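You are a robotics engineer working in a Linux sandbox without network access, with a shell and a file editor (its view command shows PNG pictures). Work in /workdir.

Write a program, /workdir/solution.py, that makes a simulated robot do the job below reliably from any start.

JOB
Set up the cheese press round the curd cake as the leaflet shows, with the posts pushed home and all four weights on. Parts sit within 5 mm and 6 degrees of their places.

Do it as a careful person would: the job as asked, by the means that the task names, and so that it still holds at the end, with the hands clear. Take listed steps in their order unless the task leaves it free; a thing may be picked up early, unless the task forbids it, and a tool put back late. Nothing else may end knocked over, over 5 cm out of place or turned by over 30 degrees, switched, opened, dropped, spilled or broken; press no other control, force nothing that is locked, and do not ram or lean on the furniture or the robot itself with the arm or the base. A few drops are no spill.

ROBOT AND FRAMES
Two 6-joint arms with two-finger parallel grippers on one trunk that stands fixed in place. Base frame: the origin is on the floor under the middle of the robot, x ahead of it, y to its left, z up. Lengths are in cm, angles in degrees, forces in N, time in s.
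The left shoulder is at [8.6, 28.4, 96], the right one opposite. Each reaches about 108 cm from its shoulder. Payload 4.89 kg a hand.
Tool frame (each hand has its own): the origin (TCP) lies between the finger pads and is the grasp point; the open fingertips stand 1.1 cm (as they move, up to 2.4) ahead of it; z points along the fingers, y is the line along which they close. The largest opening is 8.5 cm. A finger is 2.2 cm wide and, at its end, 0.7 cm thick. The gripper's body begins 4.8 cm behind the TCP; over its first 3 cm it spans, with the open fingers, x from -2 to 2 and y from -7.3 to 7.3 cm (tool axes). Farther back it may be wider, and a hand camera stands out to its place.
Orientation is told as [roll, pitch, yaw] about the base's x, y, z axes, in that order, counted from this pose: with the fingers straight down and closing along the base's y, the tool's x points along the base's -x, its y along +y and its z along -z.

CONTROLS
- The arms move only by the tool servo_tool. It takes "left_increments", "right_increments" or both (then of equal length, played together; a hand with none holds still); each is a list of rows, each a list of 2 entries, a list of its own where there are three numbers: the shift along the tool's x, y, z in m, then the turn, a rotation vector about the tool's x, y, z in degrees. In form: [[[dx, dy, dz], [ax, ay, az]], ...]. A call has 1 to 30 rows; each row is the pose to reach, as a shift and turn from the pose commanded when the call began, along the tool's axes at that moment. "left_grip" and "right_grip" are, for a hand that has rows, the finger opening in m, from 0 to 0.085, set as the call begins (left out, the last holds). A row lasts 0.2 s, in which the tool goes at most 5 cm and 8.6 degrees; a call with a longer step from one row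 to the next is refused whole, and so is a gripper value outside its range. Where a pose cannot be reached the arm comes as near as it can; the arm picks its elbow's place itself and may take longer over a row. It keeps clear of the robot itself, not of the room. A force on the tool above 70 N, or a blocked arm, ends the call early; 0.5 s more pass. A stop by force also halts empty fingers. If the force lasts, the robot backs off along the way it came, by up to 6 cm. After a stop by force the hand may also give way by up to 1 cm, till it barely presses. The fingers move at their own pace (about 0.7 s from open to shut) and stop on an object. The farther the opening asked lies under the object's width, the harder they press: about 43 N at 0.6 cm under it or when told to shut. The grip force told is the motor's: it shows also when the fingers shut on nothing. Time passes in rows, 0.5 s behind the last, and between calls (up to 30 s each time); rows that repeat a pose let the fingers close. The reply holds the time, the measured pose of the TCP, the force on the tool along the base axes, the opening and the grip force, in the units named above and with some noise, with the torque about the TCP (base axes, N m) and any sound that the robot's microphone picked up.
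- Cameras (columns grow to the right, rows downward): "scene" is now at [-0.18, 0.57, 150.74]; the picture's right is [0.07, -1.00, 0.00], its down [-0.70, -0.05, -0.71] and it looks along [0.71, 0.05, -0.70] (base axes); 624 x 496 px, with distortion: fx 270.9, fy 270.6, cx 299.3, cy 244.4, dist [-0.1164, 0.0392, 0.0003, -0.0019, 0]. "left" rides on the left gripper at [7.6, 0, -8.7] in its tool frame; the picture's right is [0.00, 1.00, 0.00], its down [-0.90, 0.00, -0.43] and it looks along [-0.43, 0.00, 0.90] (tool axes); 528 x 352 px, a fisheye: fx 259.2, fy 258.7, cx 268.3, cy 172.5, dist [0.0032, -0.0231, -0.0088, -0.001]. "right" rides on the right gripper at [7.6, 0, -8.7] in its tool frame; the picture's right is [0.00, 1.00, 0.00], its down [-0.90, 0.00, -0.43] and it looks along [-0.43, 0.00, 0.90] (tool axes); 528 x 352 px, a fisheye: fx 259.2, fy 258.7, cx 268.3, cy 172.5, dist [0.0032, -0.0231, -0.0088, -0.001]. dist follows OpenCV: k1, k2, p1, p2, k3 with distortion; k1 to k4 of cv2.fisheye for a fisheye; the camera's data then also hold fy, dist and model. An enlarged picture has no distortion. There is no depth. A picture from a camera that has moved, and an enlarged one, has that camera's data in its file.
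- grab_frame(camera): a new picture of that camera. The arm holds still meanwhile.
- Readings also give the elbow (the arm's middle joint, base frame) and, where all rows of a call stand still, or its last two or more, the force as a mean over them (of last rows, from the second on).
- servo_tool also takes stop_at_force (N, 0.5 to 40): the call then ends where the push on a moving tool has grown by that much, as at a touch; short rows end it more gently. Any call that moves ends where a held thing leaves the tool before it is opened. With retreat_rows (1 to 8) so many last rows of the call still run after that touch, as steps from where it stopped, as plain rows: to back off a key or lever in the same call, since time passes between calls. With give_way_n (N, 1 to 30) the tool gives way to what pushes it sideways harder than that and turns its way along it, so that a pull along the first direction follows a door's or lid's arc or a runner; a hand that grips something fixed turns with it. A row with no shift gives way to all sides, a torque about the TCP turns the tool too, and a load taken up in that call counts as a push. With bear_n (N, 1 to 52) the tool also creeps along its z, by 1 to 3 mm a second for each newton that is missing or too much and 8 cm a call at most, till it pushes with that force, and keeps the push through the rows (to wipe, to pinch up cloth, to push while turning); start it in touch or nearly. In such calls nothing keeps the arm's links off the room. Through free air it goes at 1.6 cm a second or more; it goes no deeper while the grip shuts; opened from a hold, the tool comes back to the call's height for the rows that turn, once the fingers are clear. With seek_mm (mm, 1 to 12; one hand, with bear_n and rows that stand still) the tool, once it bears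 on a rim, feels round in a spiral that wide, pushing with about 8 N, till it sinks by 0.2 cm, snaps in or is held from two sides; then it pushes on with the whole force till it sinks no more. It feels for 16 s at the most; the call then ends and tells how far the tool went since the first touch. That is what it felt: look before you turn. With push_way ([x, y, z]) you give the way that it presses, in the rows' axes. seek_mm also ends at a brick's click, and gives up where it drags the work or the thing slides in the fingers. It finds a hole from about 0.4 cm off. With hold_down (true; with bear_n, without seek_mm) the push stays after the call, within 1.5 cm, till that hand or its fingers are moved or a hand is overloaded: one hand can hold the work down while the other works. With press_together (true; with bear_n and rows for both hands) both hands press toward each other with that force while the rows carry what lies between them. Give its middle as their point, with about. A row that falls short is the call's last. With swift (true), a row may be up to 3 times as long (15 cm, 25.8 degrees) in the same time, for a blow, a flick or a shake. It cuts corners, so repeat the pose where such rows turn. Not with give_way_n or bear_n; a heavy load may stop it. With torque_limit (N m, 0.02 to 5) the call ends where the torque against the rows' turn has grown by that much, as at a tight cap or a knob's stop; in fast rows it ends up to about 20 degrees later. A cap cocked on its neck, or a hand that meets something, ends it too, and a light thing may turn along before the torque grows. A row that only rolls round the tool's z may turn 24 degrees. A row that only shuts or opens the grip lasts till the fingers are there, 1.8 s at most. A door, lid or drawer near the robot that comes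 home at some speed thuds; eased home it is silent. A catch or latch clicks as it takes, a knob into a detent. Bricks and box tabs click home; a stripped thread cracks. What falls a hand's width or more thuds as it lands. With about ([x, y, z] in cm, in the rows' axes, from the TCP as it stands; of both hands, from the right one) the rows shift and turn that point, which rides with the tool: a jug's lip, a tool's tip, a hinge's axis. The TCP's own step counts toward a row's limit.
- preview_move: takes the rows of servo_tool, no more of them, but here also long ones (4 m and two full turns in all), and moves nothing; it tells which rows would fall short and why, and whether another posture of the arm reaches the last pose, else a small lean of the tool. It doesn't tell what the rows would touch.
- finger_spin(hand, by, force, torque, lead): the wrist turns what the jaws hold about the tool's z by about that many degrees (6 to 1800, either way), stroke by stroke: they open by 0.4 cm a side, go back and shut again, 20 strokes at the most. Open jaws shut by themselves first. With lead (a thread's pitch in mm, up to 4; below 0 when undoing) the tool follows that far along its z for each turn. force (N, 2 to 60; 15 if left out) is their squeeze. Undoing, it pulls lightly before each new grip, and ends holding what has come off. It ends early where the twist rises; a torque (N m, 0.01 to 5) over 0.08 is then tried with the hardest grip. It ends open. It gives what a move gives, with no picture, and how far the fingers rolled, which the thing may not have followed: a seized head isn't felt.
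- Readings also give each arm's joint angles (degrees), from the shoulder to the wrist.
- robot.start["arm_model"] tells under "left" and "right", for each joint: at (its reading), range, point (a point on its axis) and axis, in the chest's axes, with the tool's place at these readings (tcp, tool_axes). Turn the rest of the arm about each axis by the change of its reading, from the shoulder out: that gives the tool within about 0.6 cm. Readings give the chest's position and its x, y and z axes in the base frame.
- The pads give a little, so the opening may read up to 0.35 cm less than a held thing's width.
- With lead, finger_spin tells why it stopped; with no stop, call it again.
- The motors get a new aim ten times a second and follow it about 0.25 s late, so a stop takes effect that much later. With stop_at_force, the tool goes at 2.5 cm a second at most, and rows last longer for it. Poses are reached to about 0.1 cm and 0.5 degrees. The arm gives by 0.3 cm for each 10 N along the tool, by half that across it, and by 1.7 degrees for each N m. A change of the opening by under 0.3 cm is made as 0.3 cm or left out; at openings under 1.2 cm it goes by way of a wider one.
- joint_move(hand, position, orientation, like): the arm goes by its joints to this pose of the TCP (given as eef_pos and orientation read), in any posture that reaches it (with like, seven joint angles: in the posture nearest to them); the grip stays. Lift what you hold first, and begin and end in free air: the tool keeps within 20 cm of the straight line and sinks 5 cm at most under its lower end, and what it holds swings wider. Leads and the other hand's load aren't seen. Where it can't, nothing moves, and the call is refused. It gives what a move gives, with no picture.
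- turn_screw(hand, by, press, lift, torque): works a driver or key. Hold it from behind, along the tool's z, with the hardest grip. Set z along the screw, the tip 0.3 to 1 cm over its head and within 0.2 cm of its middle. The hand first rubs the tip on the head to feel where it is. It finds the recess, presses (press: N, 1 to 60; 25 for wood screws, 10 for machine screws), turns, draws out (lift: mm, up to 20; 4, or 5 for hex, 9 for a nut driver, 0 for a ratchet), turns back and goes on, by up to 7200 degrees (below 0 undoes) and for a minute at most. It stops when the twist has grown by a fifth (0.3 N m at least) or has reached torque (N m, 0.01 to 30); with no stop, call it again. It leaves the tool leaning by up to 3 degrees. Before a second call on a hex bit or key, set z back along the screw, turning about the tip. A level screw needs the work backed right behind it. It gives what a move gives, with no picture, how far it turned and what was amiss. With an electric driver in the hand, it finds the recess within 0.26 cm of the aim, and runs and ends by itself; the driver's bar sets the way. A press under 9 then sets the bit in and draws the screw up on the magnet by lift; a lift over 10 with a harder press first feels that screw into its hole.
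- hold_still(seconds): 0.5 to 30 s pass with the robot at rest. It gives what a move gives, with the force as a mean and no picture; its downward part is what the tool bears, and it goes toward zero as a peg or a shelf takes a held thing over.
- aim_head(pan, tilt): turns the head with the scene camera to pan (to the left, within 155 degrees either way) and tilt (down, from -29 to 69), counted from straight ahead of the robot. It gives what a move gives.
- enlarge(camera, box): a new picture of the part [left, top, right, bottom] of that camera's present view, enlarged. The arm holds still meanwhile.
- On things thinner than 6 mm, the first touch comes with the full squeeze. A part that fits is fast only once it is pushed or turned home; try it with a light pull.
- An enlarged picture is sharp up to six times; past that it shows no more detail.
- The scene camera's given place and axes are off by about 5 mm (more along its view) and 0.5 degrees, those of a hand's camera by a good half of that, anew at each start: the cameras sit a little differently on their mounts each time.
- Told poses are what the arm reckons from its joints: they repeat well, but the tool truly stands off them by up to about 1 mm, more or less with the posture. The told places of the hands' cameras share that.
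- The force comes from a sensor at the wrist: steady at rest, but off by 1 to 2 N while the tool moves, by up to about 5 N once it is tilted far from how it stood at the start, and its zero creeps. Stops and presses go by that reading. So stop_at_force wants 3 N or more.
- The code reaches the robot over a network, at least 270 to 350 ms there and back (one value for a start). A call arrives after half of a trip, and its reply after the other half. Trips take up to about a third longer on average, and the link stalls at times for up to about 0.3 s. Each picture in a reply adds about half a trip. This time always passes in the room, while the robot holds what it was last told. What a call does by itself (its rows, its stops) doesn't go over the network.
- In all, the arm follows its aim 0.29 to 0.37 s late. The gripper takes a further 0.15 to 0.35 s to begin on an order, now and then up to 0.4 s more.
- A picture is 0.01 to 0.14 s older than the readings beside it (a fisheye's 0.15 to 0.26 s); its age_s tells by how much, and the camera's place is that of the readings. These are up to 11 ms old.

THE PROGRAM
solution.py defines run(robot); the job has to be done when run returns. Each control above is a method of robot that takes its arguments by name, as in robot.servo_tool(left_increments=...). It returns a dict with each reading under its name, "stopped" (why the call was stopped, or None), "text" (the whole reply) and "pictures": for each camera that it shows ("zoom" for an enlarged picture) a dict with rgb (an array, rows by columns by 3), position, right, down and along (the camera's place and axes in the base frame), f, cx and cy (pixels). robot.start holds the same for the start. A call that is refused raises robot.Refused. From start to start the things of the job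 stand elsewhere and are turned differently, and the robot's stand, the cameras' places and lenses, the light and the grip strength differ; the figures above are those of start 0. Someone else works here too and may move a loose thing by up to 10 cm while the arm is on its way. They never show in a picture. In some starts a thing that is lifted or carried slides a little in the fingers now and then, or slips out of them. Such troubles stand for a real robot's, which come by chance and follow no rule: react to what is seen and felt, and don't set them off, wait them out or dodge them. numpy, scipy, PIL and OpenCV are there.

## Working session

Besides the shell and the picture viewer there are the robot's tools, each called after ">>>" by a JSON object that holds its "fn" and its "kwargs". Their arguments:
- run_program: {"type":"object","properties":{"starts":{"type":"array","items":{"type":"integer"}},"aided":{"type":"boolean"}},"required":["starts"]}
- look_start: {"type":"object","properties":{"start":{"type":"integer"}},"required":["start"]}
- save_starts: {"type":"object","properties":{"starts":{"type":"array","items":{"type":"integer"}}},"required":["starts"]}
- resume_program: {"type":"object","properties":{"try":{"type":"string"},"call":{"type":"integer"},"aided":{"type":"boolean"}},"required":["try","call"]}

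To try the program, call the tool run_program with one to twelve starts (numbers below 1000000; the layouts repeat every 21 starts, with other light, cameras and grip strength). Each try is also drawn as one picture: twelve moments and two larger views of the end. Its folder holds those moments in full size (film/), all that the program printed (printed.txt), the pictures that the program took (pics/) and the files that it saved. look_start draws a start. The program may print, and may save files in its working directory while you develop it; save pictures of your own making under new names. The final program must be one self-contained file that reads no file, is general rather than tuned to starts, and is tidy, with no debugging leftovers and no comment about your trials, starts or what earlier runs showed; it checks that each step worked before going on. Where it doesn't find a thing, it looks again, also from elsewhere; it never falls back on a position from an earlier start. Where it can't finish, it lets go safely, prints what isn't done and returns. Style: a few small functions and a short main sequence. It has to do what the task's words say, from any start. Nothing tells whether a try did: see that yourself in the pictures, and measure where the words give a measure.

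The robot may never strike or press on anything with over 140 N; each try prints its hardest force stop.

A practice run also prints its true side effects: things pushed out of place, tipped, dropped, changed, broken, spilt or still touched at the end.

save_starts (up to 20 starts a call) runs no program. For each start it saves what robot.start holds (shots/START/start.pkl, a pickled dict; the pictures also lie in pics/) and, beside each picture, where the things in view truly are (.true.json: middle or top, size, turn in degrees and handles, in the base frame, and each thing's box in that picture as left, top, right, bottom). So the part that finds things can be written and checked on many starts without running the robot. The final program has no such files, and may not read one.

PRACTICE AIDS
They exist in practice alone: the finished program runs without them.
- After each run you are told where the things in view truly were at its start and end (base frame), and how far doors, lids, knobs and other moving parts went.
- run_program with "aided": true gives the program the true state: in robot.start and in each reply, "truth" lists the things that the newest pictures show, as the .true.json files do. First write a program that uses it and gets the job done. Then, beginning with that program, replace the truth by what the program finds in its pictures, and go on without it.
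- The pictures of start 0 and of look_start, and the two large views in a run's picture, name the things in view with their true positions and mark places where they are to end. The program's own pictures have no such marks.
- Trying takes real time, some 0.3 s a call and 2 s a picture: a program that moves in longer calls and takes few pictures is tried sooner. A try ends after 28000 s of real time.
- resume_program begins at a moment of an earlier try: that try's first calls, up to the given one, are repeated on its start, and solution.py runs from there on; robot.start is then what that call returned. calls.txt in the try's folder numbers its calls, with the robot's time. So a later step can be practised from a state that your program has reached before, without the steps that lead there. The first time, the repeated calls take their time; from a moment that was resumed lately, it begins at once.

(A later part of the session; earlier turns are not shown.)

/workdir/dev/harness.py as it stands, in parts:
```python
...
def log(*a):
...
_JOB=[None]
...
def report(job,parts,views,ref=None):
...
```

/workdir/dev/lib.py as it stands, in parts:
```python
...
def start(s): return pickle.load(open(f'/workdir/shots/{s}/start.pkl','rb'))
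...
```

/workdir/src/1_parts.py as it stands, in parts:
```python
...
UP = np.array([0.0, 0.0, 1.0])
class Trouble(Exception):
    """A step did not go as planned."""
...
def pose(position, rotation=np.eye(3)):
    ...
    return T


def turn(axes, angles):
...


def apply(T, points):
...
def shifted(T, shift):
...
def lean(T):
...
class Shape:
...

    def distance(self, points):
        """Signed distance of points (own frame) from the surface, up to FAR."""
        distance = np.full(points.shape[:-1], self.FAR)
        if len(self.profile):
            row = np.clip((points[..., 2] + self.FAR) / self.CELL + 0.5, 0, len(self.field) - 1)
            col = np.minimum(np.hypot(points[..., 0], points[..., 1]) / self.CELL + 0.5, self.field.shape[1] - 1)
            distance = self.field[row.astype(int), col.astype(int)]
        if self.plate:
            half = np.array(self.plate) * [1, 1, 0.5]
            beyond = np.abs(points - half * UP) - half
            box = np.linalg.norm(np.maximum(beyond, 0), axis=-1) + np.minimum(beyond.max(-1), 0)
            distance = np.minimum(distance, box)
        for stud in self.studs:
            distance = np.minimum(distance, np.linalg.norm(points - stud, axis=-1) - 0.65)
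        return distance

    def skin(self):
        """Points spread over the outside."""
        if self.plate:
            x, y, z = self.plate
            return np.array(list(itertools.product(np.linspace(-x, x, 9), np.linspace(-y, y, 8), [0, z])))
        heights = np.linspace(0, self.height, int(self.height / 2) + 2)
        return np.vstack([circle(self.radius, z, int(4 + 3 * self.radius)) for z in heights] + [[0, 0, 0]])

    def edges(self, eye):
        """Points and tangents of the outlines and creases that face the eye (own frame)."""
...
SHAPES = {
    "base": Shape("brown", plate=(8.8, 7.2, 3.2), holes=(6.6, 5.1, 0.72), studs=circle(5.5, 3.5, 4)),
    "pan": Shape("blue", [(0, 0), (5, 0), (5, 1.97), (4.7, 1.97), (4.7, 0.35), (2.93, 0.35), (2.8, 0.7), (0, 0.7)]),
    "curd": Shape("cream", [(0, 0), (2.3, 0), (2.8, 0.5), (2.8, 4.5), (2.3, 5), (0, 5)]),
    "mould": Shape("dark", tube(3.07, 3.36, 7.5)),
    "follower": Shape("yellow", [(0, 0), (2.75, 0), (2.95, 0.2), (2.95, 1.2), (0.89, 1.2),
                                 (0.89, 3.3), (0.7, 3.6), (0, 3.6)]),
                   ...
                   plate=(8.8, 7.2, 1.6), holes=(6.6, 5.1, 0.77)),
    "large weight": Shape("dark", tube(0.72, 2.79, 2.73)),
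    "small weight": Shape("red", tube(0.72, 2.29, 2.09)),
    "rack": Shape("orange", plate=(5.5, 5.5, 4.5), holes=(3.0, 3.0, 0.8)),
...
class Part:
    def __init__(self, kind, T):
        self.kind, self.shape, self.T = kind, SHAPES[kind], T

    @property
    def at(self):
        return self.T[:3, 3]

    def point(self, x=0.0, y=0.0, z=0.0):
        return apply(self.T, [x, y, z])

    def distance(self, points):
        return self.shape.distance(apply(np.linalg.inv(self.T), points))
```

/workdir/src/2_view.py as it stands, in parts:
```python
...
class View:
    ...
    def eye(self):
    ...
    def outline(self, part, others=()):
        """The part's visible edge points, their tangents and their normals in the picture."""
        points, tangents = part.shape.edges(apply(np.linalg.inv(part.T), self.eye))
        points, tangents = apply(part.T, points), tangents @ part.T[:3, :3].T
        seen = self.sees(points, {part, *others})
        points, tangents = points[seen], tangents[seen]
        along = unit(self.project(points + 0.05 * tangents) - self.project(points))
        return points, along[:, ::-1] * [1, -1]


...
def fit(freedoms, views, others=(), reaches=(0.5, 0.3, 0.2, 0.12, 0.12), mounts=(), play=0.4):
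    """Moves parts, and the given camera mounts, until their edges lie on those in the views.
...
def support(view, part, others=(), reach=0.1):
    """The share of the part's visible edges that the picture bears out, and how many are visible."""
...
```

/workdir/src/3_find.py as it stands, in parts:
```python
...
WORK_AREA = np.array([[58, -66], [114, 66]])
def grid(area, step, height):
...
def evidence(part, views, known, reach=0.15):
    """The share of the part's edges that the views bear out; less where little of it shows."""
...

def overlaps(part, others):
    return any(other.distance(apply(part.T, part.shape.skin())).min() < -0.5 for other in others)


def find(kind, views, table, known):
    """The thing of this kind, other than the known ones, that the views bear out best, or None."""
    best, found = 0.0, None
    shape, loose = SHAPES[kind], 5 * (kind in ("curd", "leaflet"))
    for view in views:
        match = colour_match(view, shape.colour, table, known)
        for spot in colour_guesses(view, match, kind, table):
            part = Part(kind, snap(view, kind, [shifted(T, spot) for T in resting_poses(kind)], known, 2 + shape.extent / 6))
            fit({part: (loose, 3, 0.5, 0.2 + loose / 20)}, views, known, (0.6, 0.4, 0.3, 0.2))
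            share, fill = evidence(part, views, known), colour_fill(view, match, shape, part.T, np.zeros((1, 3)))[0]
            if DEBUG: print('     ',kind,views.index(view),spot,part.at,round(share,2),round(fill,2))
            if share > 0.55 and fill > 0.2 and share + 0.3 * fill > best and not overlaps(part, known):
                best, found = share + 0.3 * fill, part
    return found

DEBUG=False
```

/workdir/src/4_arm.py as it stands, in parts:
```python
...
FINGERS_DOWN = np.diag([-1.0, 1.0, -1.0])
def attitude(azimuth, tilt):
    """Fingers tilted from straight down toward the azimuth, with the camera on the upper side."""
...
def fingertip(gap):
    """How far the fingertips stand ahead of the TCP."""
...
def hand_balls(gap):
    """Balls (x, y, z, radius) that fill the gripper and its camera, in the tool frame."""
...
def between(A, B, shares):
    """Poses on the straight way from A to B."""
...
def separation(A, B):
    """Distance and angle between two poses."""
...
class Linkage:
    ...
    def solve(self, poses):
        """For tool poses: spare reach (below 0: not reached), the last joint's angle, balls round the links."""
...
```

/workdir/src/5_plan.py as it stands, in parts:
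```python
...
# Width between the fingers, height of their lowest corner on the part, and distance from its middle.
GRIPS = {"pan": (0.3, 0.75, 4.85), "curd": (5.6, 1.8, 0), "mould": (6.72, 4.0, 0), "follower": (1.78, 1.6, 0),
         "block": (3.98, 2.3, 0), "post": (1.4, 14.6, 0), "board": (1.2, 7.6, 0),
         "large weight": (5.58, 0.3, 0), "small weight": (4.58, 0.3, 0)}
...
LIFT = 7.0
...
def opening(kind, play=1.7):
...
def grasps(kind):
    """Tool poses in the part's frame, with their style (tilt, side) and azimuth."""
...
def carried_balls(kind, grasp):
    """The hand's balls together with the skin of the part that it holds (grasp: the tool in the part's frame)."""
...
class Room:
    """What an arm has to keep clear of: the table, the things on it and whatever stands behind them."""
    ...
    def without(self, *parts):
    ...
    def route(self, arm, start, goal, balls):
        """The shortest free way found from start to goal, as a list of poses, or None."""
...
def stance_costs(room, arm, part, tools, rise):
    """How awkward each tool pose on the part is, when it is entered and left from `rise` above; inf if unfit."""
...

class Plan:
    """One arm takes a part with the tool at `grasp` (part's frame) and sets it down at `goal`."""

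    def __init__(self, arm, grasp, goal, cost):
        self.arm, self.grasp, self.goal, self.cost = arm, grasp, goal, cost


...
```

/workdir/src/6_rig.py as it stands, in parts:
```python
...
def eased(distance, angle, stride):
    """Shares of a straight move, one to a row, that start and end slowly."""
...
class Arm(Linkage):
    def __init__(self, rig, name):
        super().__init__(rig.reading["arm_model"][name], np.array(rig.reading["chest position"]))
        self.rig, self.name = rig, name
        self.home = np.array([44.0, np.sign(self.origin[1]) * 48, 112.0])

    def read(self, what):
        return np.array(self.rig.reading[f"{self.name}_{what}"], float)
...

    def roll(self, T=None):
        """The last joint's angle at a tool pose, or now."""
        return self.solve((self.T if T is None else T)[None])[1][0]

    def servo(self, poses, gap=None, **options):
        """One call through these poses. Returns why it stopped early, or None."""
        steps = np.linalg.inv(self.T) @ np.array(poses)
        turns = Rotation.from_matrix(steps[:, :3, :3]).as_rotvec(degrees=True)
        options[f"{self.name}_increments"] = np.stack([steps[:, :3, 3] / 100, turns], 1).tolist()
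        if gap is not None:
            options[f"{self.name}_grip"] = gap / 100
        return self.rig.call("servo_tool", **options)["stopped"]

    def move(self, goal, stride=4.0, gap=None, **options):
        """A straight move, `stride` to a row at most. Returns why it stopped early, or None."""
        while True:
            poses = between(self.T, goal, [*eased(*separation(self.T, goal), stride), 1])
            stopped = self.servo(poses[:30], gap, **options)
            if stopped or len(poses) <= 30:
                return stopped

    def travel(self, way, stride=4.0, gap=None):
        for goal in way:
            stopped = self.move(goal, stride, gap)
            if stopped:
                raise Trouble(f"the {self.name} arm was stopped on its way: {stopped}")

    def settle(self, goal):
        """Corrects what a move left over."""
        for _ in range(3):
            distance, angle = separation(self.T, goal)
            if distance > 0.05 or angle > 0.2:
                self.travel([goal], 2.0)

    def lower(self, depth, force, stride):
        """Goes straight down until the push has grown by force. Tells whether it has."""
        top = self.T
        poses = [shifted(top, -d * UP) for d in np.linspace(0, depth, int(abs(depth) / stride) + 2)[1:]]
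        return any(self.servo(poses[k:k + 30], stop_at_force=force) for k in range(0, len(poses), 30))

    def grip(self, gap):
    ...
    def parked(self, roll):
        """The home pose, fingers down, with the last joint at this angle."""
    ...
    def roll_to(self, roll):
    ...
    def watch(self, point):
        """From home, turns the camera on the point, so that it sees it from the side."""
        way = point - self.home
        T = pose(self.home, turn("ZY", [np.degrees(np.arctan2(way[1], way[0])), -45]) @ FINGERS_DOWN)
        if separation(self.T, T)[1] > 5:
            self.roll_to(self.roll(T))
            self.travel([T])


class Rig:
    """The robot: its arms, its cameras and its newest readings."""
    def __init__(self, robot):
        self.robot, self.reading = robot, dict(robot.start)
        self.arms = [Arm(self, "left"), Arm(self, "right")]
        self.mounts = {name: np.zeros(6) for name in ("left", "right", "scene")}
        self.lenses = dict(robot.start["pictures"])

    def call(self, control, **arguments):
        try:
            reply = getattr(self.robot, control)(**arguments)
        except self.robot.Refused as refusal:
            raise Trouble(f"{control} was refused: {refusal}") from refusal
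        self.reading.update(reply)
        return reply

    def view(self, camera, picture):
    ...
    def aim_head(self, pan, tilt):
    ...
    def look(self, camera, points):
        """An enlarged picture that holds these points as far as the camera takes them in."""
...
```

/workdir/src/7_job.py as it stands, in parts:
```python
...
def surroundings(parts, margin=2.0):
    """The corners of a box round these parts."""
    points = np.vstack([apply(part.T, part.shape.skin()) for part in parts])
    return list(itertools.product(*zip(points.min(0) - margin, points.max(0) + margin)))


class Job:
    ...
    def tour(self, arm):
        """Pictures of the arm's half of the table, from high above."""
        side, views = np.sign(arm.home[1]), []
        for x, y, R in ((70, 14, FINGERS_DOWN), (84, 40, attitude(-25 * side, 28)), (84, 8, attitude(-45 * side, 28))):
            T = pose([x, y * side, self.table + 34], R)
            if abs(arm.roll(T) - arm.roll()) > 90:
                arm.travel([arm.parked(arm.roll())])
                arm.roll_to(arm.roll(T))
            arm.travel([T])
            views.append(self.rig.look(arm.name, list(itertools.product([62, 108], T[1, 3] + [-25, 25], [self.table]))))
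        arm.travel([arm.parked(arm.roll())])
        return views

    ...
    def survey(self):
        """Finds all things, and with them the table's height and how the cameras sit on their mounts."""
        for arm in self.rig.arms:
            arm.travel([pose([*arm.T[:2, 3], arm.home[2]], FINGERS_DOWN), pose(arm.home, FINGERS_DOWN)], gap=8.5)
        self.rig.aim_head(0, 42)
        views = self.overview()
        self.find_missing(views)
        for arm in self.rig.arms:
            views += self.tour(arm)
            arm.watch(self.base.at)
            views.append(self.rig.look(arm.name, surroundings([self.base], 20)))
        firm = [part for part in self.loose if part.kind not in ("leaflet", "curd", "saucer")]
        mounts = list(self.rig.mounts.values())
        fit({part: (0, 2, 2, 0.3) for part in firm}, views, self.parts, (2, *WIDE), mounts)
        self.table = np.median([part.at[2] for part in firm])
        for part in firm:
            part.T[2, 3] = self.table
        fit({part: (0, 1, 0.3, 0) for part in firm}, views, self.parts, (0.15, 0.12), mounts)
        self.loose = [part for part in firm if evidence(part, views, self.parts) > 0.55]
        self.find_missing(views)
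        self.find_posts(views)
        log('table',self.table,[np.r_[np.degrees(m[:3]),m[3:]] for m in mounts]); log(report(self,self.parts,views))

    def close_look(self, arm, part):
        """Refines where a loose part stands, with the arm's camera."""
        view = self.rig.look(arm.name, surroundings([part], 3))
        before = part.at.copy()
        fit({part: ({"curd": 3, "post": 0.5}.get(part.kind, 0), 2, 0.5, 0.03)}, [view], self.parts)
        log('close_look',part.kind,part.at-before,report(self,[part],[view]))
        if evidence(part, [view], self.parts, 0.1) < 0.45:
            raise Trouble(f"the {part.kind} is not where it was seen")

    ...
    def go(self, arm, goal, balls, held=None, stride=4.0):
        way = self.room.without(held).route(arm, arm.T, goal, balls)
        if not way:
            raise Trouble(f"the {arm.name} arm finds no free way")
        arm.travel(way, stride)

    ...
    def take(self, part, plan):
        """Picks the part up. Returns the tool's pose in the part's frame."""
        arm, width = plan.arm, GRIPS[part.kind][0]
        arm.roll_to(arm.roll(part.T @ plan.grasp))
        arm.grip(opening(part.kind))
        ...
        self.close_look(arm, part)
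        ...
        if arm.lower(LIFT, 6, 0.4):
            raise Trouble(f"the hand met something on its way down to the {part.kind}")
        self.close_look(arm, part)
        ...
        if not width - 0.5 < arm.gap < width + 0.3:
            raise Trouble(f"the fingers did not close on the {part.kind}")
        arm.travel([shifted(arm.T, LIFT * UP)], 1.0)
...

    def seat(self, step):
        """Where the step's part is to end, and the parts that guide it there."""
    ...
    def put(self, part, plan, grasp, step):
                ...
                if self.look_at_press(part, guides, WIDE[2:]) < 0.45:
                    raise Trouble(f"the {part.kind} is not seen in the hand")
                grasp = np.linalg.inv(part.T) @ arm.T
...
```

```bash
cd /workdir && python3 - <<'EOF'
p='/workdir/src/1_parts.py'; s=open(p).read()
s=s.replace('[(0, 0), (2.3, 0), (2.8, 0.5), (2.8, 4.5), (2.3, 5), (0, 5)]','[(0, 0), (2.45, 0), (2.8, 0.45), (2.8, 4.55), (2.45, 5), (0, 5)]')
s=s.replace('''        self.kind, self.shape, self.T = kind, SHAPES[kind], T
''','''        self.kind, self.shape, self.T = kind, SHAPES[kind], T
        self.squash = np.eye(4)
''')
s=s.replace('''    def distance(self, points):
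        return self.shape.distance(apply(np.linalg.inv(self.T), points))
''','''    def skin(self):
        return apply(self.T, self.shape.skin())

    def distance(self, points):
        return self.shape.distance(apply(np.linalg.inv(self.T @ self.squash), points))
''')
open(p,'w').write(s)

p='/workdir/src/2_view.py'; s=open(p).read()
s=s.replace('''        points, tangents = part.shape.edges(apply(np.linalg.inv(part.T), self.eye))
        points, tangents = apply(part.T, points), tangents @ part.T[:3, :3].T
''','''        T = part.T @ part.squash
        points, tangents = part.shape.edges(apply(np.linalg.inv(T), self.eye))
        points, tangents = apply(T, points), tangents @ T[:3, :3].T
''')
open(p,'w').write(s)

p='/workdir/src/3_find.py'; s=open(p).read()
s=s.replace("apply(part.T, part.shape.skin())","part.skin()")
s=s.replace('''def overlaps(''','''def refuted(part, views, known):
    """Whether the part should show plainly in the views, but does not."""
    shares, counts = np.transpose([support(view, part, known, 0.15) for view in views])
    return counts.sum() > 25 and shares @ counts < 0.6 * counts.sum()


def overlaps(''')
s=s.replace("            if DEBUG: print('     ',kind,views.index(view),spot,part.at,round(share,2),round(fill,2))\n","").replace("\nDEBUG=False\n","\n")
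open(p,'w').write(s)

p='/workdir/src/5_plan.py'; s=open(p).read()
i=s.index('class Plan:')
s=s[:i]+'''def plan_taking(room, arms, part, goal, rise):
    """The arm and the grasp (part's frame) that best bring the part to the goal, entered from `rise` above."""
    room = room.without(part)
    local, tilt, side, azimuth = grasps(part.kind)
    alike = (tilt[:, None] == tilt) & (side[:, None] == side)
    if part.shape.plate:
        alike &= (azimuth[:, None] - azimuth) % 180 == 0
    options = []
    for arm in arms:
        taking = stance_costs(room, arm, part, part.T @ local, LIFT)
        setting = stance_costs(room, arm, Part(part.kind, goal), goal @ local, rise)
        twist = np.abs(arm.solve(part.T @ local)[1][:, None] - arm.solve(goal @ local)[1])
        cost = np.where(alike & (twist < 150), taking[:, None] + setting + twist / 150 + abs(tilt - 39) / 15, np.inf)
        options += [(cost[i, j], i, j, arm) for i, j in enumerate(cost.argmin(1)) if np.isfinite(cost[i, j])]
    for _, i, j, arm in sorted(options, key=lambda option: option[0])[:40:3]:
        take, leave = shifted(part.T @ local[i], LIFT * UP), shifted(goal @ local[j], rise * UP)
        if room.route(arm, take, leave, carried_balls(part.kind, local[i])):
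            return arm, local[i]
    return None


def plan_setting(room, arm, part, grasp, goal, rise):
    """How the held part is best turned about the upright at the goal, and the way to `rise` above it."""
    room = room.without(part)
    spins = np.array([pose([0, 0, 0], turn("z", a)) for a in range(0, 360, 180 if part.shape.plate else 6)])
    tools = goal @ spins @ grasp
    cost = stance_costs(room, arm, Part(part.kind, goal), tools, rise) + np.abs(arm.solve(tools)[1] - arm.roll()) / 150
    for k in np.argsort(cost)[:12]:
        way = np.isfinite(cost[k]) and room.route(arm, arm.T, shifted(tools[k], rise * UP), carried_balls(part.kind, grasp))
        if way:
            return spins[k], way
    return None


'''
s=s.replace('"curd": (5.6, 1.8, 0)','"curd": (5.6, 1.7, 0)')
open(p,'w').write(s)

p='/workdir/src/6_rig.py'; s=open(p).read()
s=s.replace('''        self.home = np.array([44.0, np.sign(self.origin[1]) * 48, 112.0])
''','''        self.home = np.array([44.0, np.sign(self.origin[1]) * 48, 112.0])
        self.asked_gap = self.gap
''')
s=s.replace('''    def roll(self, T=None):''','''    @property
    def holds(self):
        return self.gap > self.asked_gap + 0.07 and self.read("gripper_force") > 0.8

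    def roll(self, T=None):''')
s=s.replace('''            options[f"{self.name}_grip"] = gap / 100
''','''            self.asked_gap, options[f"{self.name}_grip"] = gap, gap / 100
''')
s=s.replace('''    def move(self, goal, stride=4.0, gap=None, **options):
        """A straight move, `stride` to a row at most. Returns why it stopped early, or None."""
        while True:
            poses = between(self.T, goal, [*eased(*separation(self.T, goal), stride), 1])
            stopped = self.servo(poses[:30], gap, **options)
            if stopped or len(poses) <= 30:
                return stopped

    def travel(self, way, stride=4.0, gap=None):
        for goal in way:
            stopped = self.move(goal, stride, gap)
            if stopped:
                raise Trouble(f"the {self.name} arm was stopped on its way: {stopped}")
''','''    def move(self, goal, stride=4.0):
        """A straight move, `stride` to a row at most."""
        for _ in range(12):
            poses = between(self.T, goal, [*eased(*separation(self.T, goal), stride), 1])
            stopped = self.servo(poses[:30])
            if not stopped and len(poses) <= 30:
                return
            if stopped and not ("left the tool" in stopped and self.holds):
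                break
        raise Trouble(f"the {self.name} arm did not get to its goal: {stopped}")

    def travel(self, way, stride=4.0):
        for goal in way:
            self.move(goal, stride)

    def rise(self, height):
        self.move(shifted(self.T, height * UP), 1.2)
''')
s=s.replace('''        for _ in range(3):
            distance, angle = separation(self.T, goal)
            if distance > 0.05 or angle > 0.2:
                self.travel([goal], 2.0)
''','''        for _ in range(3):
            distance, angle = separation(self.T, goal)
            if distance > 0.08 or angle > 0.45:
                self.move(goal, 2.0)
''')
s=s.replace('''        """Goes straight down until the push has grown by force. Tells whether it has."""
        top = self.T
        poses = [shifted(top, -d * UP) for d in np.linspace(0, depth, int(abs(depth) / stride) + 2)[1:]]
        return any(self.servo(poses[k:k + 30], stop_at_force=force) for k in range(0, len(poses), 30))
''','''        """Goes straight down, `stride` to a row, but no farther than till the push has grown by force."""
        top = self.T
        poses = [shifted(top, -d * UP) for d in np.linspace(0, depth, int(abs(depth) / stride) + 2)[1:]]
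        for k in range(0, len(poses), 30):
            if self.servo(poses[k:k + 30], stop_at_force=force):
                break
''')
s=s.replace("            self.travel([T])\n","            self.move(T)\n")
s=s.replace('''        self.reading.update(reply)
''','''        self.reading.update(reply)
        self.snaps += "snap" in str(reply.get("heard"))
''').replace('''        self.lenses = dict(robot.start["pictures"])
''','''        self.lenses, self.snaps = dict(robot.start["pictures"]), 0
''')
open(p,'w').write(s)
EOF
cat > src/7_bench.py <<'EOF'
# ---------------------------------------------------------------- keeping track of the table

THINGS = ["leaflet", "base", "rack", *["post"] * 4, "board", "pan", "block", "small weight", "small weight",
          "mould", "large weight", "large weight", "follower", "curd", "saucer"]
REACHES = (2.0, 1.5, 1.0, 0.6, 0.4, 0.3, 0.2, 0.15, 0.12)
FIXED = (0, 0, 0, 0)


def surroundings(parts, margin):
    """The corners of a box round these parts."""
    points = np.vstack([part.skin() for part in parts])
    return list(itertools.product(*zip(points.min(0) - margin, points.max(0) + margin)))


class Bench:
    """What stands where: `loose` things on the table, and the parts that are `seated` on the base."""

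    def __init__(self, rig):
        self.rig, self.table, self.loose, self.seated = rig, 74.0, [], []

    @property
    def parts(self):
        return self.loose + self.seated

    def all(self, kind):
        return [part for part in self.parts if part.kind == kind]

    @property
    def base(self):
        if not self.all("base"):
            raise Trouble("the base was not found")
        return self.all("base")[0]

    @property
    def room(self):
        back = max(part.at[0] + part.shape.extent for part in self.parts if part.kind != "leaflet") + 3.5
        return Room(self.table, back, self.parts)

    def missing(self):
        return [kind for k, kind in enumerate(THINGS) if len(self.all(kind)) < THINGS[:k + 1].count(kind)]

    def overview(self):
        """The table in three enlarged pictures of the head's camera."""
        return [self.rig.look("scene", list(itertools.product([60, 112], [y - 24, y + 24], [self.table, self.table + 10])))
                for y in (45, 0, -45)]

    def side_views(self):
        """The table as the resting hands see it."""
        return [self.rig.look(arm.name, grid(WORK_AREA, 12, self.table)) for arm in self.rig.arms]

    def tour(self, arm):
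        """Pictures of the arm's half of the table, from high above."""
        side, views = np.sign(arm.home[1]), []
        for x, y, R in ((70, 14, FINGERS_DOWN), (84, 40, attitude(-25 * side, 28)), (84, 8, attitude(-45 * side, 28))):
            T = pose([x, y * side, self.table + 34 + 8 * bool(self.seated)], R)
            if abs(arm.roll(T) - arm.roll()) > 90:
                arm.move(arm.parked(arm.roll()))
                arm.roll_to(arm.roll(T))
            arm.move(T)
            views.append(self.rig.look(arm.name, list(itertools.product([62, 108], T[1, 3] + [-25, 25], [self.table]))))
        arm.move(arm.parked(arm.roll()))
        arm.watch(self.base.at if self.all("base") else WORK_AREA.mean(0))
        return views

    def find_missing(self, views):
        for kind in self.missing():
            if kind == "post":
                posts = [Part(kind, rack.T @ pose([*hole, 0.8])) for rack in self.all("rack") for hole in rack.shape.holes]
                posts = [post for post in posts if not overlaps(post, self.all(kind))]
                part = max(posts, key=lambda post: evidence(post, views, self.parts + posts), default=None)
                part = part if part and evidence(part, views, self.parts + posts) > 0.6 else None
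            else:
                part = find(kind, views, self.table, self.parts)
            self.loose += [part] if part else []
            log('found',kind,part and part.at)

    def survey(self):
        """Finds all things, and with them the table's height and how the cameras sit on their mounts."""
        for arm in self.rig.arms:
            arm.travel([pose([*arm.T[:2, 3], arm.home[2]], FINGERS_DOWN), pose(arm.home, FINGERS_DOWN)])
            arm.grip(8.5)
        self.rig.aim_head(0, 42)
        views = self.overview()
        self.find_missing(views)
        views += [view for arm in self.rig.arms for view in self.tour(arm)] + self.side_views()
        firm = [part for part in self.loose if part.kind not in ("leaflet", "post", "curd", "saucer")]
        mounts = list(self.rig.mounts.values())
        fit({part: (0, 2, 2, 0.3) for part in firm}, views, self.parts, REACHES, mounts)
        self.table = np.median([part.at[2] for part in firm])
        for part in firm:
            part.T[2, 3] = self.table
        fit({part: (0, 1, 0.3, 0) for part in firm}, views, self.parts, REACHES[-2:], mounts)
        self.loose = [part for part in firm if not refuted(part, views, self.parts)]
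        self.find_missing(views)
        log('table',self.table,[np.r_[np.degrees(m[:3]),m[3:]] for m in mounts]); log(report(self,self.parts,views))

    def take_stock(self):
        """With the arms at rest: finds anew whatever is no longer where it was."""
        views = self.overview() + self.side_views()
        log('stock',[(p.kind[:3],int(100*evidence(p,views,self.parts))) for p in self.parts])
        self.loose = [part for part in self.loose if not refuted(part, views, self.parts)]
        self.find_missing(views)
        if set(self.missing()) - {"saucer"}:
            self.find_missing(views + [view for arm in self.rig.arms for view in self.tour(arm)])

    def close_look(self, arm, part):
        """Refines where a loose part stands, with the arm's camera."""
        view = self.rig.look(arm.name, surroundings([part], 3))
        before = part.at.copy()
        fit({part: ({"curd": 3, "post": 0.5}.get(part.kind, 0), 2, 0.5, 0.03)}, [view], self.parts)
        log('close_look',part.kind,part.at-before,report(self,[part],[view]))
        if refuted(part, [view], self.parts):
            raise Trouble(f"the {part.kind} is not where it was seen")

    def measure(self, part, guides):
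        """Measures a part and its guides against the base with all three cameras. Returns the evidence."""
        views = [self.rig.look(camera, surroundings([part, self.base, *guides], 1)) for camera in self.rig.mounts]
        for view in views:
            view.mount = view.mount.copy()
        before=part.T.copy(); gb=[g.at.copy() for g in guides]
        freedoms = {part: (3, 3, 0.5, 0.5), **{guide: (0.3, 0.3, 0.1, 0.1) for guide in guides}, self.base: FIXED}
        fit(freedoms, views, self.parts, REACHES[3:], [view.mount for view in views], play=0.12)
        log('press',part.kind,part.at-before[:3,3],'lean',part.T[:2,2]*57.3,[(round(a,2).item(),b) for a,b in [support(v,part,self.parts) for v in views] if b],report(self,[part],views,self.base),'guide',guides[0].at-gb[0])
        return evidence(part, views, self.parts, 0.1)


EOF
rm src/7_job.py; cat > src/8_job.py <<'EOF'
# ---------------------------------------------------------------- the job

# The leaflet's order: the part, the part that bears it and how far above that one's foot it sits, the part
# that guides it, and how far above its seat it first meets the press.
STEPS = [("pan", "base", 3.2, "base", 0.9), ("curd", "pan", 0.7, "pan", 1.3), ("mould", "pan", 0.35, "pan", 5.4),
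         ("follower", "curd", 5.0, "mould", 2.2), ("block", "follower", 1.2, "follower", 2.4),
         *[("post", "base", 1.1, "base", 2.1)] * 4, ("board", "block", 5.0, "post", 5.3),
         ("large weight", "board", 1.6, "board", 10.6), ("large weight", "board", 4.33, "board", 7.9),
         ("small weight", "board", 7.06, "board", 5.2), ("small weight", "board", 9.15, "board", 3.1)]
HOVER = 2.0
CURD_GRIP = 4.65


class Seat:
    """The place of one step's part, by the newest measurements of the press."""

    def __init__(self, bench, kind, bearer, height, guide, depth):
        self.bench, self.kind, self.height, self.depth = bench, kind, height, depth
        self.bearer, self.guide = bearer, guide

    @property
    def guides(self):
        return [part for part in [self.bench.base, *self.bench.seated] if part.kind == self.guide]

    @property
    def T(self):
        base = self.bench.base
        middle = np.mean([part.point(z=part.shape.height) for part in self.guides], axis=0)
        if self.kind == "post":
            holes = [base.point(*hole) for hole in base.shape.holes]
            middle = max((hole for hole in holes if all(np.linalg.norm(hole - p.at) > 3 for p in self.bench.seated)),
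                         key=lambda hole: hole[0])
        return pose([*middle[:2], self.bench.all(self.bearer)[0].at[2] + self.height], base.T[:3, :3])


class Job:
    def __init__(self, robot):
        self.rig = Rig(robot)
        self.bench = Bench(self.rig)

    def go(self, arm, goal):
        way = self.bench.room.route(arm, arm.T, goal, hand_balls(arm.gap))
        if not way:
            raise Trouble(f"the {arm.name} arm finds no free way")
        arm.travel(way)

    def retire(self, arm):
        if np.linalg.norm(arm.T[:3, 3] - arm.home) > 1:
            self.go(arm, arm.parked(arm.roll()))
            arm.grip(8.5)
        arm.watch(self.bench.base.at)

    def take(self, arm, part, grasp):
        """Picks the part up. Returns the tool's pose in the part's frame."""
        arm.roll_to(arm.roll(part.T @ grasp))
        arm.grip(opening(part.kind))
        self.go(arm, shifted(part.T @ grasp, LIFT * UP))
        self.bench.close_look(arm, part)
        arm.settle(shifted(part.T @ grasp, LIFT * UP))
        arm.lower(LIFT, 6, 0.4)
        if separation(arm.T, part.T @ grasp)[0] > 0.5:
            raise Trouble(f"the hand met something on its way down to the {part.kind}")
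        self.bench.close_look(arm, part)
        arm.settle(part.T @ grasp)
        grasp, width = np.linalg.inv(part.T) @ arm.T, GRIPS[part.kind][0]
        arm.grip(CURD_GRIP if part.kind == "curd" else max(width - 0.7, 0))
        if not arm.holds or arm.gap > width + 0.4:
            raise Trouble(f"the fingers did not close on the {part.kind}")
        if part.kind == "curd":
            part.squash = pose([0, 0, 0], np.eye(3) - (1 - arm.gap / width) * np.outer(grasp[:3, 1], grasp[:3, 1]))
        arm.rise(LIFT)
        return grasp

    def line_up(self, arm, part, grasp, seat, spin):
        """Brings the held part just over its seat. Returns the grasp as it was last measured."""
        for _ in range(4):
            part.T = arm.T @ np.linalg.inv(grasp)
            if not arm.holds or self.bench.measure(part, seat.guides) < 0.6:
                raise Trouble(f"the {part.kind} is not seen in the hand")
            grasp = np.linalg.inv(part.T) @ arm.T
            goal = shifted(seat.T @ spin, (seat.depth + 0.8) * UP)
            log('off',part.at-goal[:3,3],separation(part.T,goal)[1])
            if np.linalg.norm((part.at - goal[:3, 3]) * [1, 1, 0.2]) < 0.08 and separation(part.T, goal)[1] < 0.8:
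                break
            arm.settle(goal @ grasp)
        return grasp

    def put(self, arm, part, grasp, seat):
        plan = plan_setting(self.bench.room, arm, part, grasp, seat.T, seat.depth + HOVER)
        if not plan:
            raise Trouble(f"the {part.kind} cannot be set down as it is held")
        arm.travel(plan[1], 3.0)
        for _ in range(3):
            grasp = self.line_up(arm, part, grasp, seat, plan[0])
            arm.lower((arm.T @ np.linalg.inv(grasp))[2, 3] - seat.T[2, 3] + 0.15, 4, 0.15)
            part.T = arm.T @ np.linalg.inv(grasp)
            short = part.at[2] - seat.T[2, 3]
            log('lowered',part.at-seat.T[:3,3])
            if short < 0.4:
                break
            arm.rise(seat.depth + 0.8 - short)
        else:
            raise Trouble(f"the {part.kind} does not go down into its place")
        arm.grip(opening(part.kind, 1.0))
        part.squash = np.eye(4)
        arm.rise(max(seat.depth + HOVER, LIFT))

    def push_home(self, arm, post):
        """Presses on the post's top with the shut fingertips till it snaps in."""
        snaps, R = self.rig.snaps, arm.T[:3, :3]
        arm.grip(0)
        for force in (24, 36):
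            arm.settle(pose(post.point(z=post.shape.height + 0.5) - R @ [-1.1, 0, fingertip(0)], R))
            arm.lower(0.5 + force / 13, force, 0.12)
            arm.rise(4)
            if self.rig.snaps > snaps:
                return
        raise Trouble("the post did not snap home")

    def do(self, seat):
        bench = self.bench
        for part in sorted((part for part in bench.loose if part.kind == seat.kind), key=lambda part: part.at[0]):
            plan = plan_taking(bench.room, self.rig.arms, part, seat.T, seat.depth + HOVER)
            if plan:
                break
        else:
            raise Trouble(f"no way was found to bring the {seat.kind}")
        arm = plan[0]
        log('STEP',seat.kind,arm.name,round(180-lean(plan[1])))
        self.put(arm, part, self.take(arm, part, plan[1]), seat)
        share = bench.measure(part, seat.guides)
        off = part.at - seat.T[:3, 3]
        log('SEATED',part.kind,off,round(lean(part.T),1),round(share,2))
        if share < 0.6 or np.linalg.norm(off) > 0.5 or lean(part.T) > 5:
            raise Trouble(f"the {part.kind} does not sit in its place")
        if part.kind == "post":
            self.push_home(arm, part)
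        bench.loose.remove(part)
        bench.seated.append(part)
        self.retire(arm)


def run(robot):
    job = Job(robot); _JOB[0]=job.bench
    job.bench.survey()
    for step in STEPS:
        try:
            job.do(Seat(job.bench, *step))
        except Trouble as trouble:
            log('TROUBLE',trouble); print(step[0],trouble)
            job.bench.overview(); job.bench.side_views()
            return
        job.bench.take_stock()
EOF
sed -i 's/arm.watch(self.base.at if self.all("base") else WORK_AREA.mean(0))/arm.watch(self.base.at)/' src/7_bench.py
dev/build.sh
```

```text
(no output)
```

>>> {"fn": "run_program", "kwargs": {"starts": [1,2,3,4,6,7], "aided": true}}

```text
start 1: the program ran to its end; ended at 511 s after 237 calls; force stops 0; side effects: none; picture: runs/013_start1/film.png
truly, at the start (base frame, cm): press base middle [87.1, 6.3, 76.0], turned 89.0 degrees; whey pan middle [70.6, 22.5, 75.0], turned 12.0 degrees; curd cake middle [99.6, 13.6, 76.5], turned 77.0 degrees; cheese mould middle [68.9, 38.4, 77.7], turned 103.0 degrees; follower middle [70.8, 1.1, 75.8], turned -93.0 degrees; pusher block middle [68.2, -9.2, 76.5], turned 2.0 degrees; top board middle [85.8, -18.9, 80.1], turned 4.0 degrees; large weight middle [69.1, -18.5, 75.4], turned 57.0 degrees; large weight middle [71.2, -32.9, 75.4], turned -98.0 degrees; small weight middle [71.7, -41.2, 75.0], turned 127.0 degrees; small weight middle [84.3, -33.0, 75.0], turned 57.0 degrees; press post middle [83.4, 44.9, 84.4], turned -88.0 degrees; press post middle [89.4, 45.1, 84.4], turned -88.0 degrees; press post middle [83.6, 38.9, 84.4], turned -88.0 degrees; press post middle [89.6, 39.1, 84.4], turned -88.0 degrees; post rack middle [86.5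, 42.0, 76.2], turned -88.0 degrees
truly, at the end (base frame, cm): press base middle [87.1, 6.3, 76.0], turned 89.0 degrees; whey pan middle [87.1, 6.3, 78.2], turned -4.0 degrees; curd cake middle [87.2, 6.4, 80.4], turned 70.0 degrees; cheese mould middle [87.1, 6.2, 81.3], turned 85.0 degrees; follower middle [87.1, 6.3, 84.7], turned -101.0 degrees; pusher block middle [87.1, 6.2, 86.6], turned 8.0 degrees; top board middle [85.8, -18.9, 80.1], turned 4.0 degrees; large weight middle [69.1, -18.5, 75.4], turned 57.0 degrees; large weight middle [71.2, -32.9, 75.4], turned -98.0 degrees; small weight middle [71.7, -41.2, 75.0], turned 127.0 degrees; small weight middle [84.3, -33.0, 75.0], turned 57.0 degrees; press post middle [83.4, 44.9, 84.4], turned -88.0 degrees; press post middle [89.4, 45.1, 84.4], turned -88.0 degrees; press post middle [83.6, 38.9, 84.4], turned -88.0 degrees; press post middle [89.6, 39.1, 84.4], turned -88.0 degrees
post no way was found to bring the post

start 2: the program ran to its end; ended at 239 s after 86 calls; force stops 0; side effects: press curd broken; picture: runs/013_start2/film.png
truly, at the start (base frame, cm): press base middle [87.5, 3.9, 76.0], turned -102.0 degrees; whey pan middle [72.6, 21.6, 75.0], turned -94.0 degrees; curd cake middle [99.9, 24.4, 76.5], turned 12.0 degrees; cheese mould middle [67.8, 39.9, 77.7], turned -132.0 degrees; follower middle [71.1, 2.3, 75.8], turned 156.0 degrees; pusher block middle [75.3, -15.5, 76.5], turned 160.0 degrees; top board middle [91.9, -32.0, 80.1], turned 153.0 degrees; large weight middle [99.2, -13.8, 75.4], turned -161.0 degrees; large weight middle [68.7, -30.7, 75.4], turned 51.0 degrees; small weight middle [66.2, -13.7, 75.0], turned 153.0 degrees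; small weight middle [85.5, -48.1, 75.0], turned 93.0 degrees; press post middle [87.8, 42.7, 84.4], turned -69.0 degrees; press post middle [93.4, 44.9, 84.4], turned -69.0 degrees; press post middle [89.9, 37.1, 84.4], turned -69.0 degrees; press post middle [95.5, 39.3, 84.4], turned -69.0 degrees; post rack middle [91.7, 41.0, 76.2], turned -69.0 degrees
truly, at the end (base frame, cm): press base middle [87.5, 3.9, 76.0], turned -102.0 degrees; whey pan middle [87.6, 3.8, 78.2], turned -111.0 degrees; curd cake middle [100.2, 24.2, 76.5], turned 18.0 degrees; cheese mould middle [67.8, 39.9, 77.7], turned -132.0 degrees; follower middle [71.1, 2.3, 75.8], turned 156.0 degrees; pusher block middle [75.3, -15.5, 76.5], turned 160.0 degrees; top board middle [91.9, -32.0, 80.1], turned 153.0 degrees; large weight middle [99.2, -13.8, 75.4], turned -161.0 degrees; large weight middle [68.7, -30.7, 75.4], turned 51.0 degrees; small weight middle [66.2, -13.7, 75.0], turned 153.0 degrees; small weight middle [85.5, -48.1, 75.0], turned 93.0 degrees; press post middle [87.8, 42.7, 84.4], turned -69.0 degrees; press post middle [93.4, 44.9, 84.4], turned -69.0 degrees; press post middle [89.9, 37.1, 84.4], turned -69.0 degrees; press post middle [95.5, 39.3, 84.4], turned -69.0 degrees; curd saucer middle [86.0, 22.0, 74.3], turned -90.0 degrees
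curd the left arm did not get to its goal: stopped in row 5 (left hand): the held thing left the tool; the commanded pose is now the measured one

start 3: the program ran to its end; ended at 486 s after 200 calls; force stops 0; side effects: none; picture: runs/013_start3/film.png
truly, at the start (base frame, cm): press base middle [86.7, 8.6, 76.0], turned -156.0 degrees; whey pan middle [65.8, 27.8, 75.0], turned 161.0 degrees; curd cake middle [78.3, 32.1, 76.5], turned 176.0 degrees; cheese mould middle [103.9, 54.3, 77.7], turned -108.0 degrees; follower middle [67.5, 2.8, 75.8], turned 83.0 degrees; pusher block middle [75.4, -8.8, 76.5], turned -142.0 degrees; top board middle [91.8, -17.7, 80.1], turned -108.0 degrees; large weight middle [75.7, -30.4, 75.4], turned -15.0 degrees; large weight middle [84.3, -33.9, 75.4], turned 75.0 degrees; small weight middle [77.2, -16.1, 75.0], turned 5.0 degrees; small weight middle [69.5, -42.1, 75.0], turned 145.0 degrees; press post middle [75.2, 49.3, 84.4], turned -102.0 degrees; press post middle [81.1, 48.1, 84.4], turned -102.0 degrees; press post middle [74.0, 43.4, 84.4], turned -102.0 degrees; press post middle [79.9, 42.2, 84.4], turned -102.0 degrees; post rack middle [77.5, 45.8, 76.2], turned -102.0 degrees
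truly, at the end (base frame, cm): press base middle [86.7, 8.6, 76.0], turned -156.0 degrees; whey pan middle [86.7, 8.6, 78.2], turned 144.0 degrees; curd cake middle [86.7, 8.5, 80.4], turned 162.0 degrees; cheese mould middle [86.7, 8.6, 81.3], turned -129.0 degrees; follower middle [86.8, 8.6, 84.7], turned 84.0 degrees; pusher block middle [68.8, -8.6, 76.5], turned -141.0 degrees; top board middle [91.8, -17.7, 80.1], turned -108.0 degrees; large weight middle [75.7, -30.4, 75.4], turned -15.0 degrees; large weight middle [84.3, -33.9, 75.4], turned 75.0 degrees; small weight middle [77.2, -16.1, 75.0], turned 5.0 degrees; small weight middle [69.5, -42.1, 75.0], turned 145.0 degrees; press post middle [75.2, 49.3, 84.4], turned -102.0 degrees; press post middle [81.1, 48.1, 84.4], turned -102.0 degrees; press post middle [74.0, 43.4, 84.4], turned -102.0 degrees; press post middle [79.9, 42.2, 84.4], turned -102.0 degrees; curd saucer middle [86.0, 27.0, 74.3], turned -90.0 degrees
block the block is not where it was seen

start 4: the program ran to its end; ended at 177 s after 50 calls; force stops 0; side effects: none; picture: runs/013_start4/film.png
truly, at the start (base frame, cm): press base middle [80.1, -6.5, 76.0], turned -93.0 degrees; whey pan middle [70.0, 11.6, 75.0], turned 95.0 degrees; curd cake middle [93.6, 17.8, 76.9], turned -104.0 degrees; cheese mould middle [69.5, 35.5, 77.7], turned -126.0 degrees; follower middle [66.7, 0.8, 75.8], turned -70.0 degrees; pusher block middle [97.5, -8.8, 76.5], turned 74.0 degrees; top board middle [93.4, -34.7, 80.1], turned -82.0 degrees; large weight middle [74.8, -30.3, 75.4], turned 89.0 degrees; large weight middle [62.5, -18.7, 75.4], turned -139.0 degrees; small weight middle [77.0, -38.1,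 75.0], turned 117.0 degrees; small weight middle [78.7, -22.4, 75.0], turned -171.0 degrees; press post middle [84.5, 37.0, 84.4], turned -102.0 degrees; press post middle [90.3, 35.8, 84.4], turned -102.0 degrees; press post middle [83.2, 31.1, 84.4], turned -102.0 degrees; press post middle [89.1, 29.9, 84.4], turned -102.0 degrees
truly, at the end (base frame, cm): press base middle [80.1, -6.5, 76.0], turned -93.0 degrees; whey pan middle [77.7, 9.2, 75.0], turned 99.0 degrees; curd cake middle [93.6, 17.8, 76.9], turned -104.0 degrees; cheese mould middle [69.5, 35.5, 77.7], turned -126.0 degrees; follower middle [66.7, 0.8, 75.8], turned -70.0 degrees; pusher block middle [97.5, -8.8, 76.5], turned 74.0 degrees; top board middle [93.4, -34.7, 80.1], turned -82.0 degrees; large weight middle [74.8, -30.3, 75.4], turned 89.0 degrees; large weight middle [62.5, -18.7, 75.4], turned -139.0 degrees; small weight middle [77.0, -38.1, 75.0], turned 117.0 degrees; small weight middle [78.7, -22.4, 75.0], turned -171.0 degrees; press post middle [84.5, 37.0, 84.4], turned -102.0 degrees; press post middle [90.3, 35.8, 84.4], turned -102.0 degrees; press post middle [83.2, 31.1, 84.4], turned -102.0 degrees; press post middle [89.1, 29.9, 84.4], turned -102.0 degrees; curd saucer middle [88.2, 13.0, 74.3], turned -69.0 degrees
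pan the pan is not where it was seen

start 6: the program ran to its end; ended at 230 s after 79 calls; force stops 0; side effects: none; picture: runs/013_start6/film.png
truly, at the start (base frame, cm): press base middle [86.4, -7.8, 76.0], turned 95.0 degrees; whey pan middle [68.2, 0.4, 75.0], turned -25.0 degrees; curd cake middle [104.2, 7.5, 76.9], turned 108.0 degrees; cheese mould middle [75.8, 12.9, 77.7], turned -159.0 degrees; follower middle [68.1, 32.0, 75.8], turned -26.0 degrees; pusher block middle [66.3, -21.5, 76.5], turned -37.0 degrees; top board middle [82.0, -33.8, 80.1], turned -170.0 degrees; large weight middle [66.0, -31.5, 75.4], turned -166.0 degrees; large weight middle [68.3, -54.2, 75.4], turned 80.0 degrees; small weight middle [76.7, -57.5, 75.0], turned -167.0 degrees; small weight middle [85.7, -56.1, 75.0], turned 165.0 degrees; press post middle [85.6, 33.8, 84.4], turned -126.0 degrees; press post middle [90.4, 30.3, 84.4], turned -126.0 degrees; press post middle [82.0, 29.0, 84.4], turned -126.0 degrees; press post middle [86.9, 25.4, 84.4], turned -126.0 degrees
truly, at the end (base frame, cm): press base middle [86.4, -7.8, 76.0], turned 95.0 degrees; whey pan middle [86.4, -7.8, 78.2], turned -28.0 degrees; curd cake middle [104.2, 7.5, 76.9], turned 108.0 degrees; cheese mould middle [75.8, 12.9, 77.7], turned -159.0 degrees; follower middle [68.1, 32.0, 75.8], turned -26.0 degrees; pusher block middle [66.3, -21.5, 76.5], turned -37.0 degrees; top board middle [82.0, -33.8, 80.1], turned -170.0 degrees; large weight middle [66.0, -31.5, 75.4], turned -166.0 degrees; large weight middle [68.3, -54.2, 75.4], turned 80.0 degrees; small weight middle [76.7, -57.5, 75.0], turned -167.0 degrees; small weight middle [85.7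, -56.1, 75.0], turned 165.0 degrees; press post middle [85.6, 33.8, 84.4], turned -126.0 degrees; press post middle [90.4, 30.3, 84.4], turned -126.0 degrees; press post middle [82.0, 29.0, 84.4], turned -126.0 degrees; press post middle [86.9, 25.4, 84.4], turned -126.0 degrees
curd no way was found to bring the curd

start 7: the program ran to its end; ended at 290 s after 127 calls; force stops 0; side effects: press curd is still touched; press post is still touched; press post is still touched; picture: runs/013_start7/film.png
truly, at the start (base frame, cm): press base middle [79.6, -8.5, 76.0], turned -99.0 degrees; whey pan middle [97.4, -3.3, 75.0], turned -12.0 degrees; curd cake middle [98.2, 31.4, 76.5], turned -64.0 degrees; cheese mould middle [70.4, 23.6, 77.7], turned -39.0 degrees; follower middle [64.6, 1.2, 75.8], turned -57.0 degrees; pusher block middle [75.1, 11.0, 76.5], turned -116.0 degrees; top board middle [89.4, -31.3, 80.1], turned 30.0 degrees; large weight middle [82.4, -46.3, 75.4], turned 0.0 degrees; large weight middle [71.8, -30.3, 75.4], turned 8.0 degrees; small weight middle [75.4, -62.5, 75.0], turned 114.0 degrees; small weight middle [80.5, -55.2, 75.0], turned -99.0 degrees; press post middle [80.0, 29.6, 84.4], turned -84.0 degrees; press post middle [86.0, 30.3, 84.4], turned -84.0 degrees; press post middle [80.7, 23.7, 84.4], turned -84.0 degrees; press post middle [86.7, 24.4, 84.4], turned -84.0 degrees
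truly, at the end (base frame, cm): press base middle [79.6, -8.5, 76.0], turned -99.0 degrees; whey pan middle [79.8, -8.4, 78.2], turned -18.0 degrees; curd cake middle [79.8, -8.3, 82.5], turned -91.0 degrees; cheese mould middle [68.5, 23.1, 77.7], turned -47.0 degrees; follower middle [60.7, 0.4, 75.8], turned -99.0 degrees; pusher block middle [64.0, -3.2, 76.5], turned -135.0 degrees; top board middle [89.4, -31.3, 80.1], turned 30.0 degrees; large weight middle [82.4, -46.3, 75.4], turned 0.0 degrees; large weight middle [71.8, -30.3, 75.4], turned 8.0 degrees; small weight middle [75.4, -62.5, 75.0], turned 114.0 degrees; small weight middle [80.5, -55.2, 75.0], turned -99.0 degrees; press post middle [70.1, 9.0, 84.4], turned -158.0 degrees; press post middle [72.4, 3.4, 84.4], turned 177.0 degrees; press post middle [64.8, 6.7, 84.4], turned -159.0 degrees; press post middle [66.9, 1.1, 84.4], turned -158.0 degrees; post rack middle [68.6, 5.0, 76.2], turned -157.0 degrees
curd the curd does not go down into its place
```

```bash
cd /workdir; for d in runs/013_*; do echo $d; grep 'SEATED\|TROUBLE\|END\|Error' $d/log.txt | sed 's/SEATED //' | cut -c1-110; done
```

```text
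runs/013_start1
[64 196.6] pan [ 0.01 -0.01  0.02] 0.1 0.95
[105 272.7] curd [0.1  0.1  0.02] 0.2 0.92
[149 348.2] mould [-0.1  -0.18 -0.05] 1.5 0.92
[185 417.9] follower [-0.    0.03 -0.03] 0.1 0.92
[223 490.3] block [-0.01 -0.01 -0.04] 0.5 0.93
[232 505.1] TROUBLE no way was found to bring the post
[237 505.1] END cpu 114.948479342
runs/013_start2
[61 186.9] pan [ 0.07 -0.04  0.02] 0.1 0.94
[81 236.7] TROUBLE the left arm did not get to its goal: stopped in row 5 (left hand): the held thing left the
[86 236.7] END cpu 63.229736283
runs/013_start3
[63 197.8] pan [ 0.05 -0.03  0.01] 0.0 0.93
[102 271.7] curd [-0.07 -0.11  0.07] 1.2 0.91
[142 353.2] mould [ 0.   -0.04 -0.04] 0.4 0.94
[177 430.7] follower [ 0.03 -0.   -0.05] 0.5 0.9
[195 482.4] TROUBLE the block is not where it was seen
[200 482.4] END cpu 91.36648527700001
runs/013_start4
[45 173.2] TROUBLE the pan is not where it was seen
[50 173.2] END cpu 64.56444994
runs/013_start6
[64 198.5] pan [ 0.02 -0.02  0.02] 0.1 0.94
[74 223.3] TROUBLE no way was found to bring the curd
[79 223.3] END cpu 64.12269031299999
runs/013_start7
[61 191.0] pan [0.15 0.12 0.04] 0.2 0.92
[122 286.9] TROUBLE the curd does not go down into its place
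[127 286.9] END cpu 70.65250420000001
```

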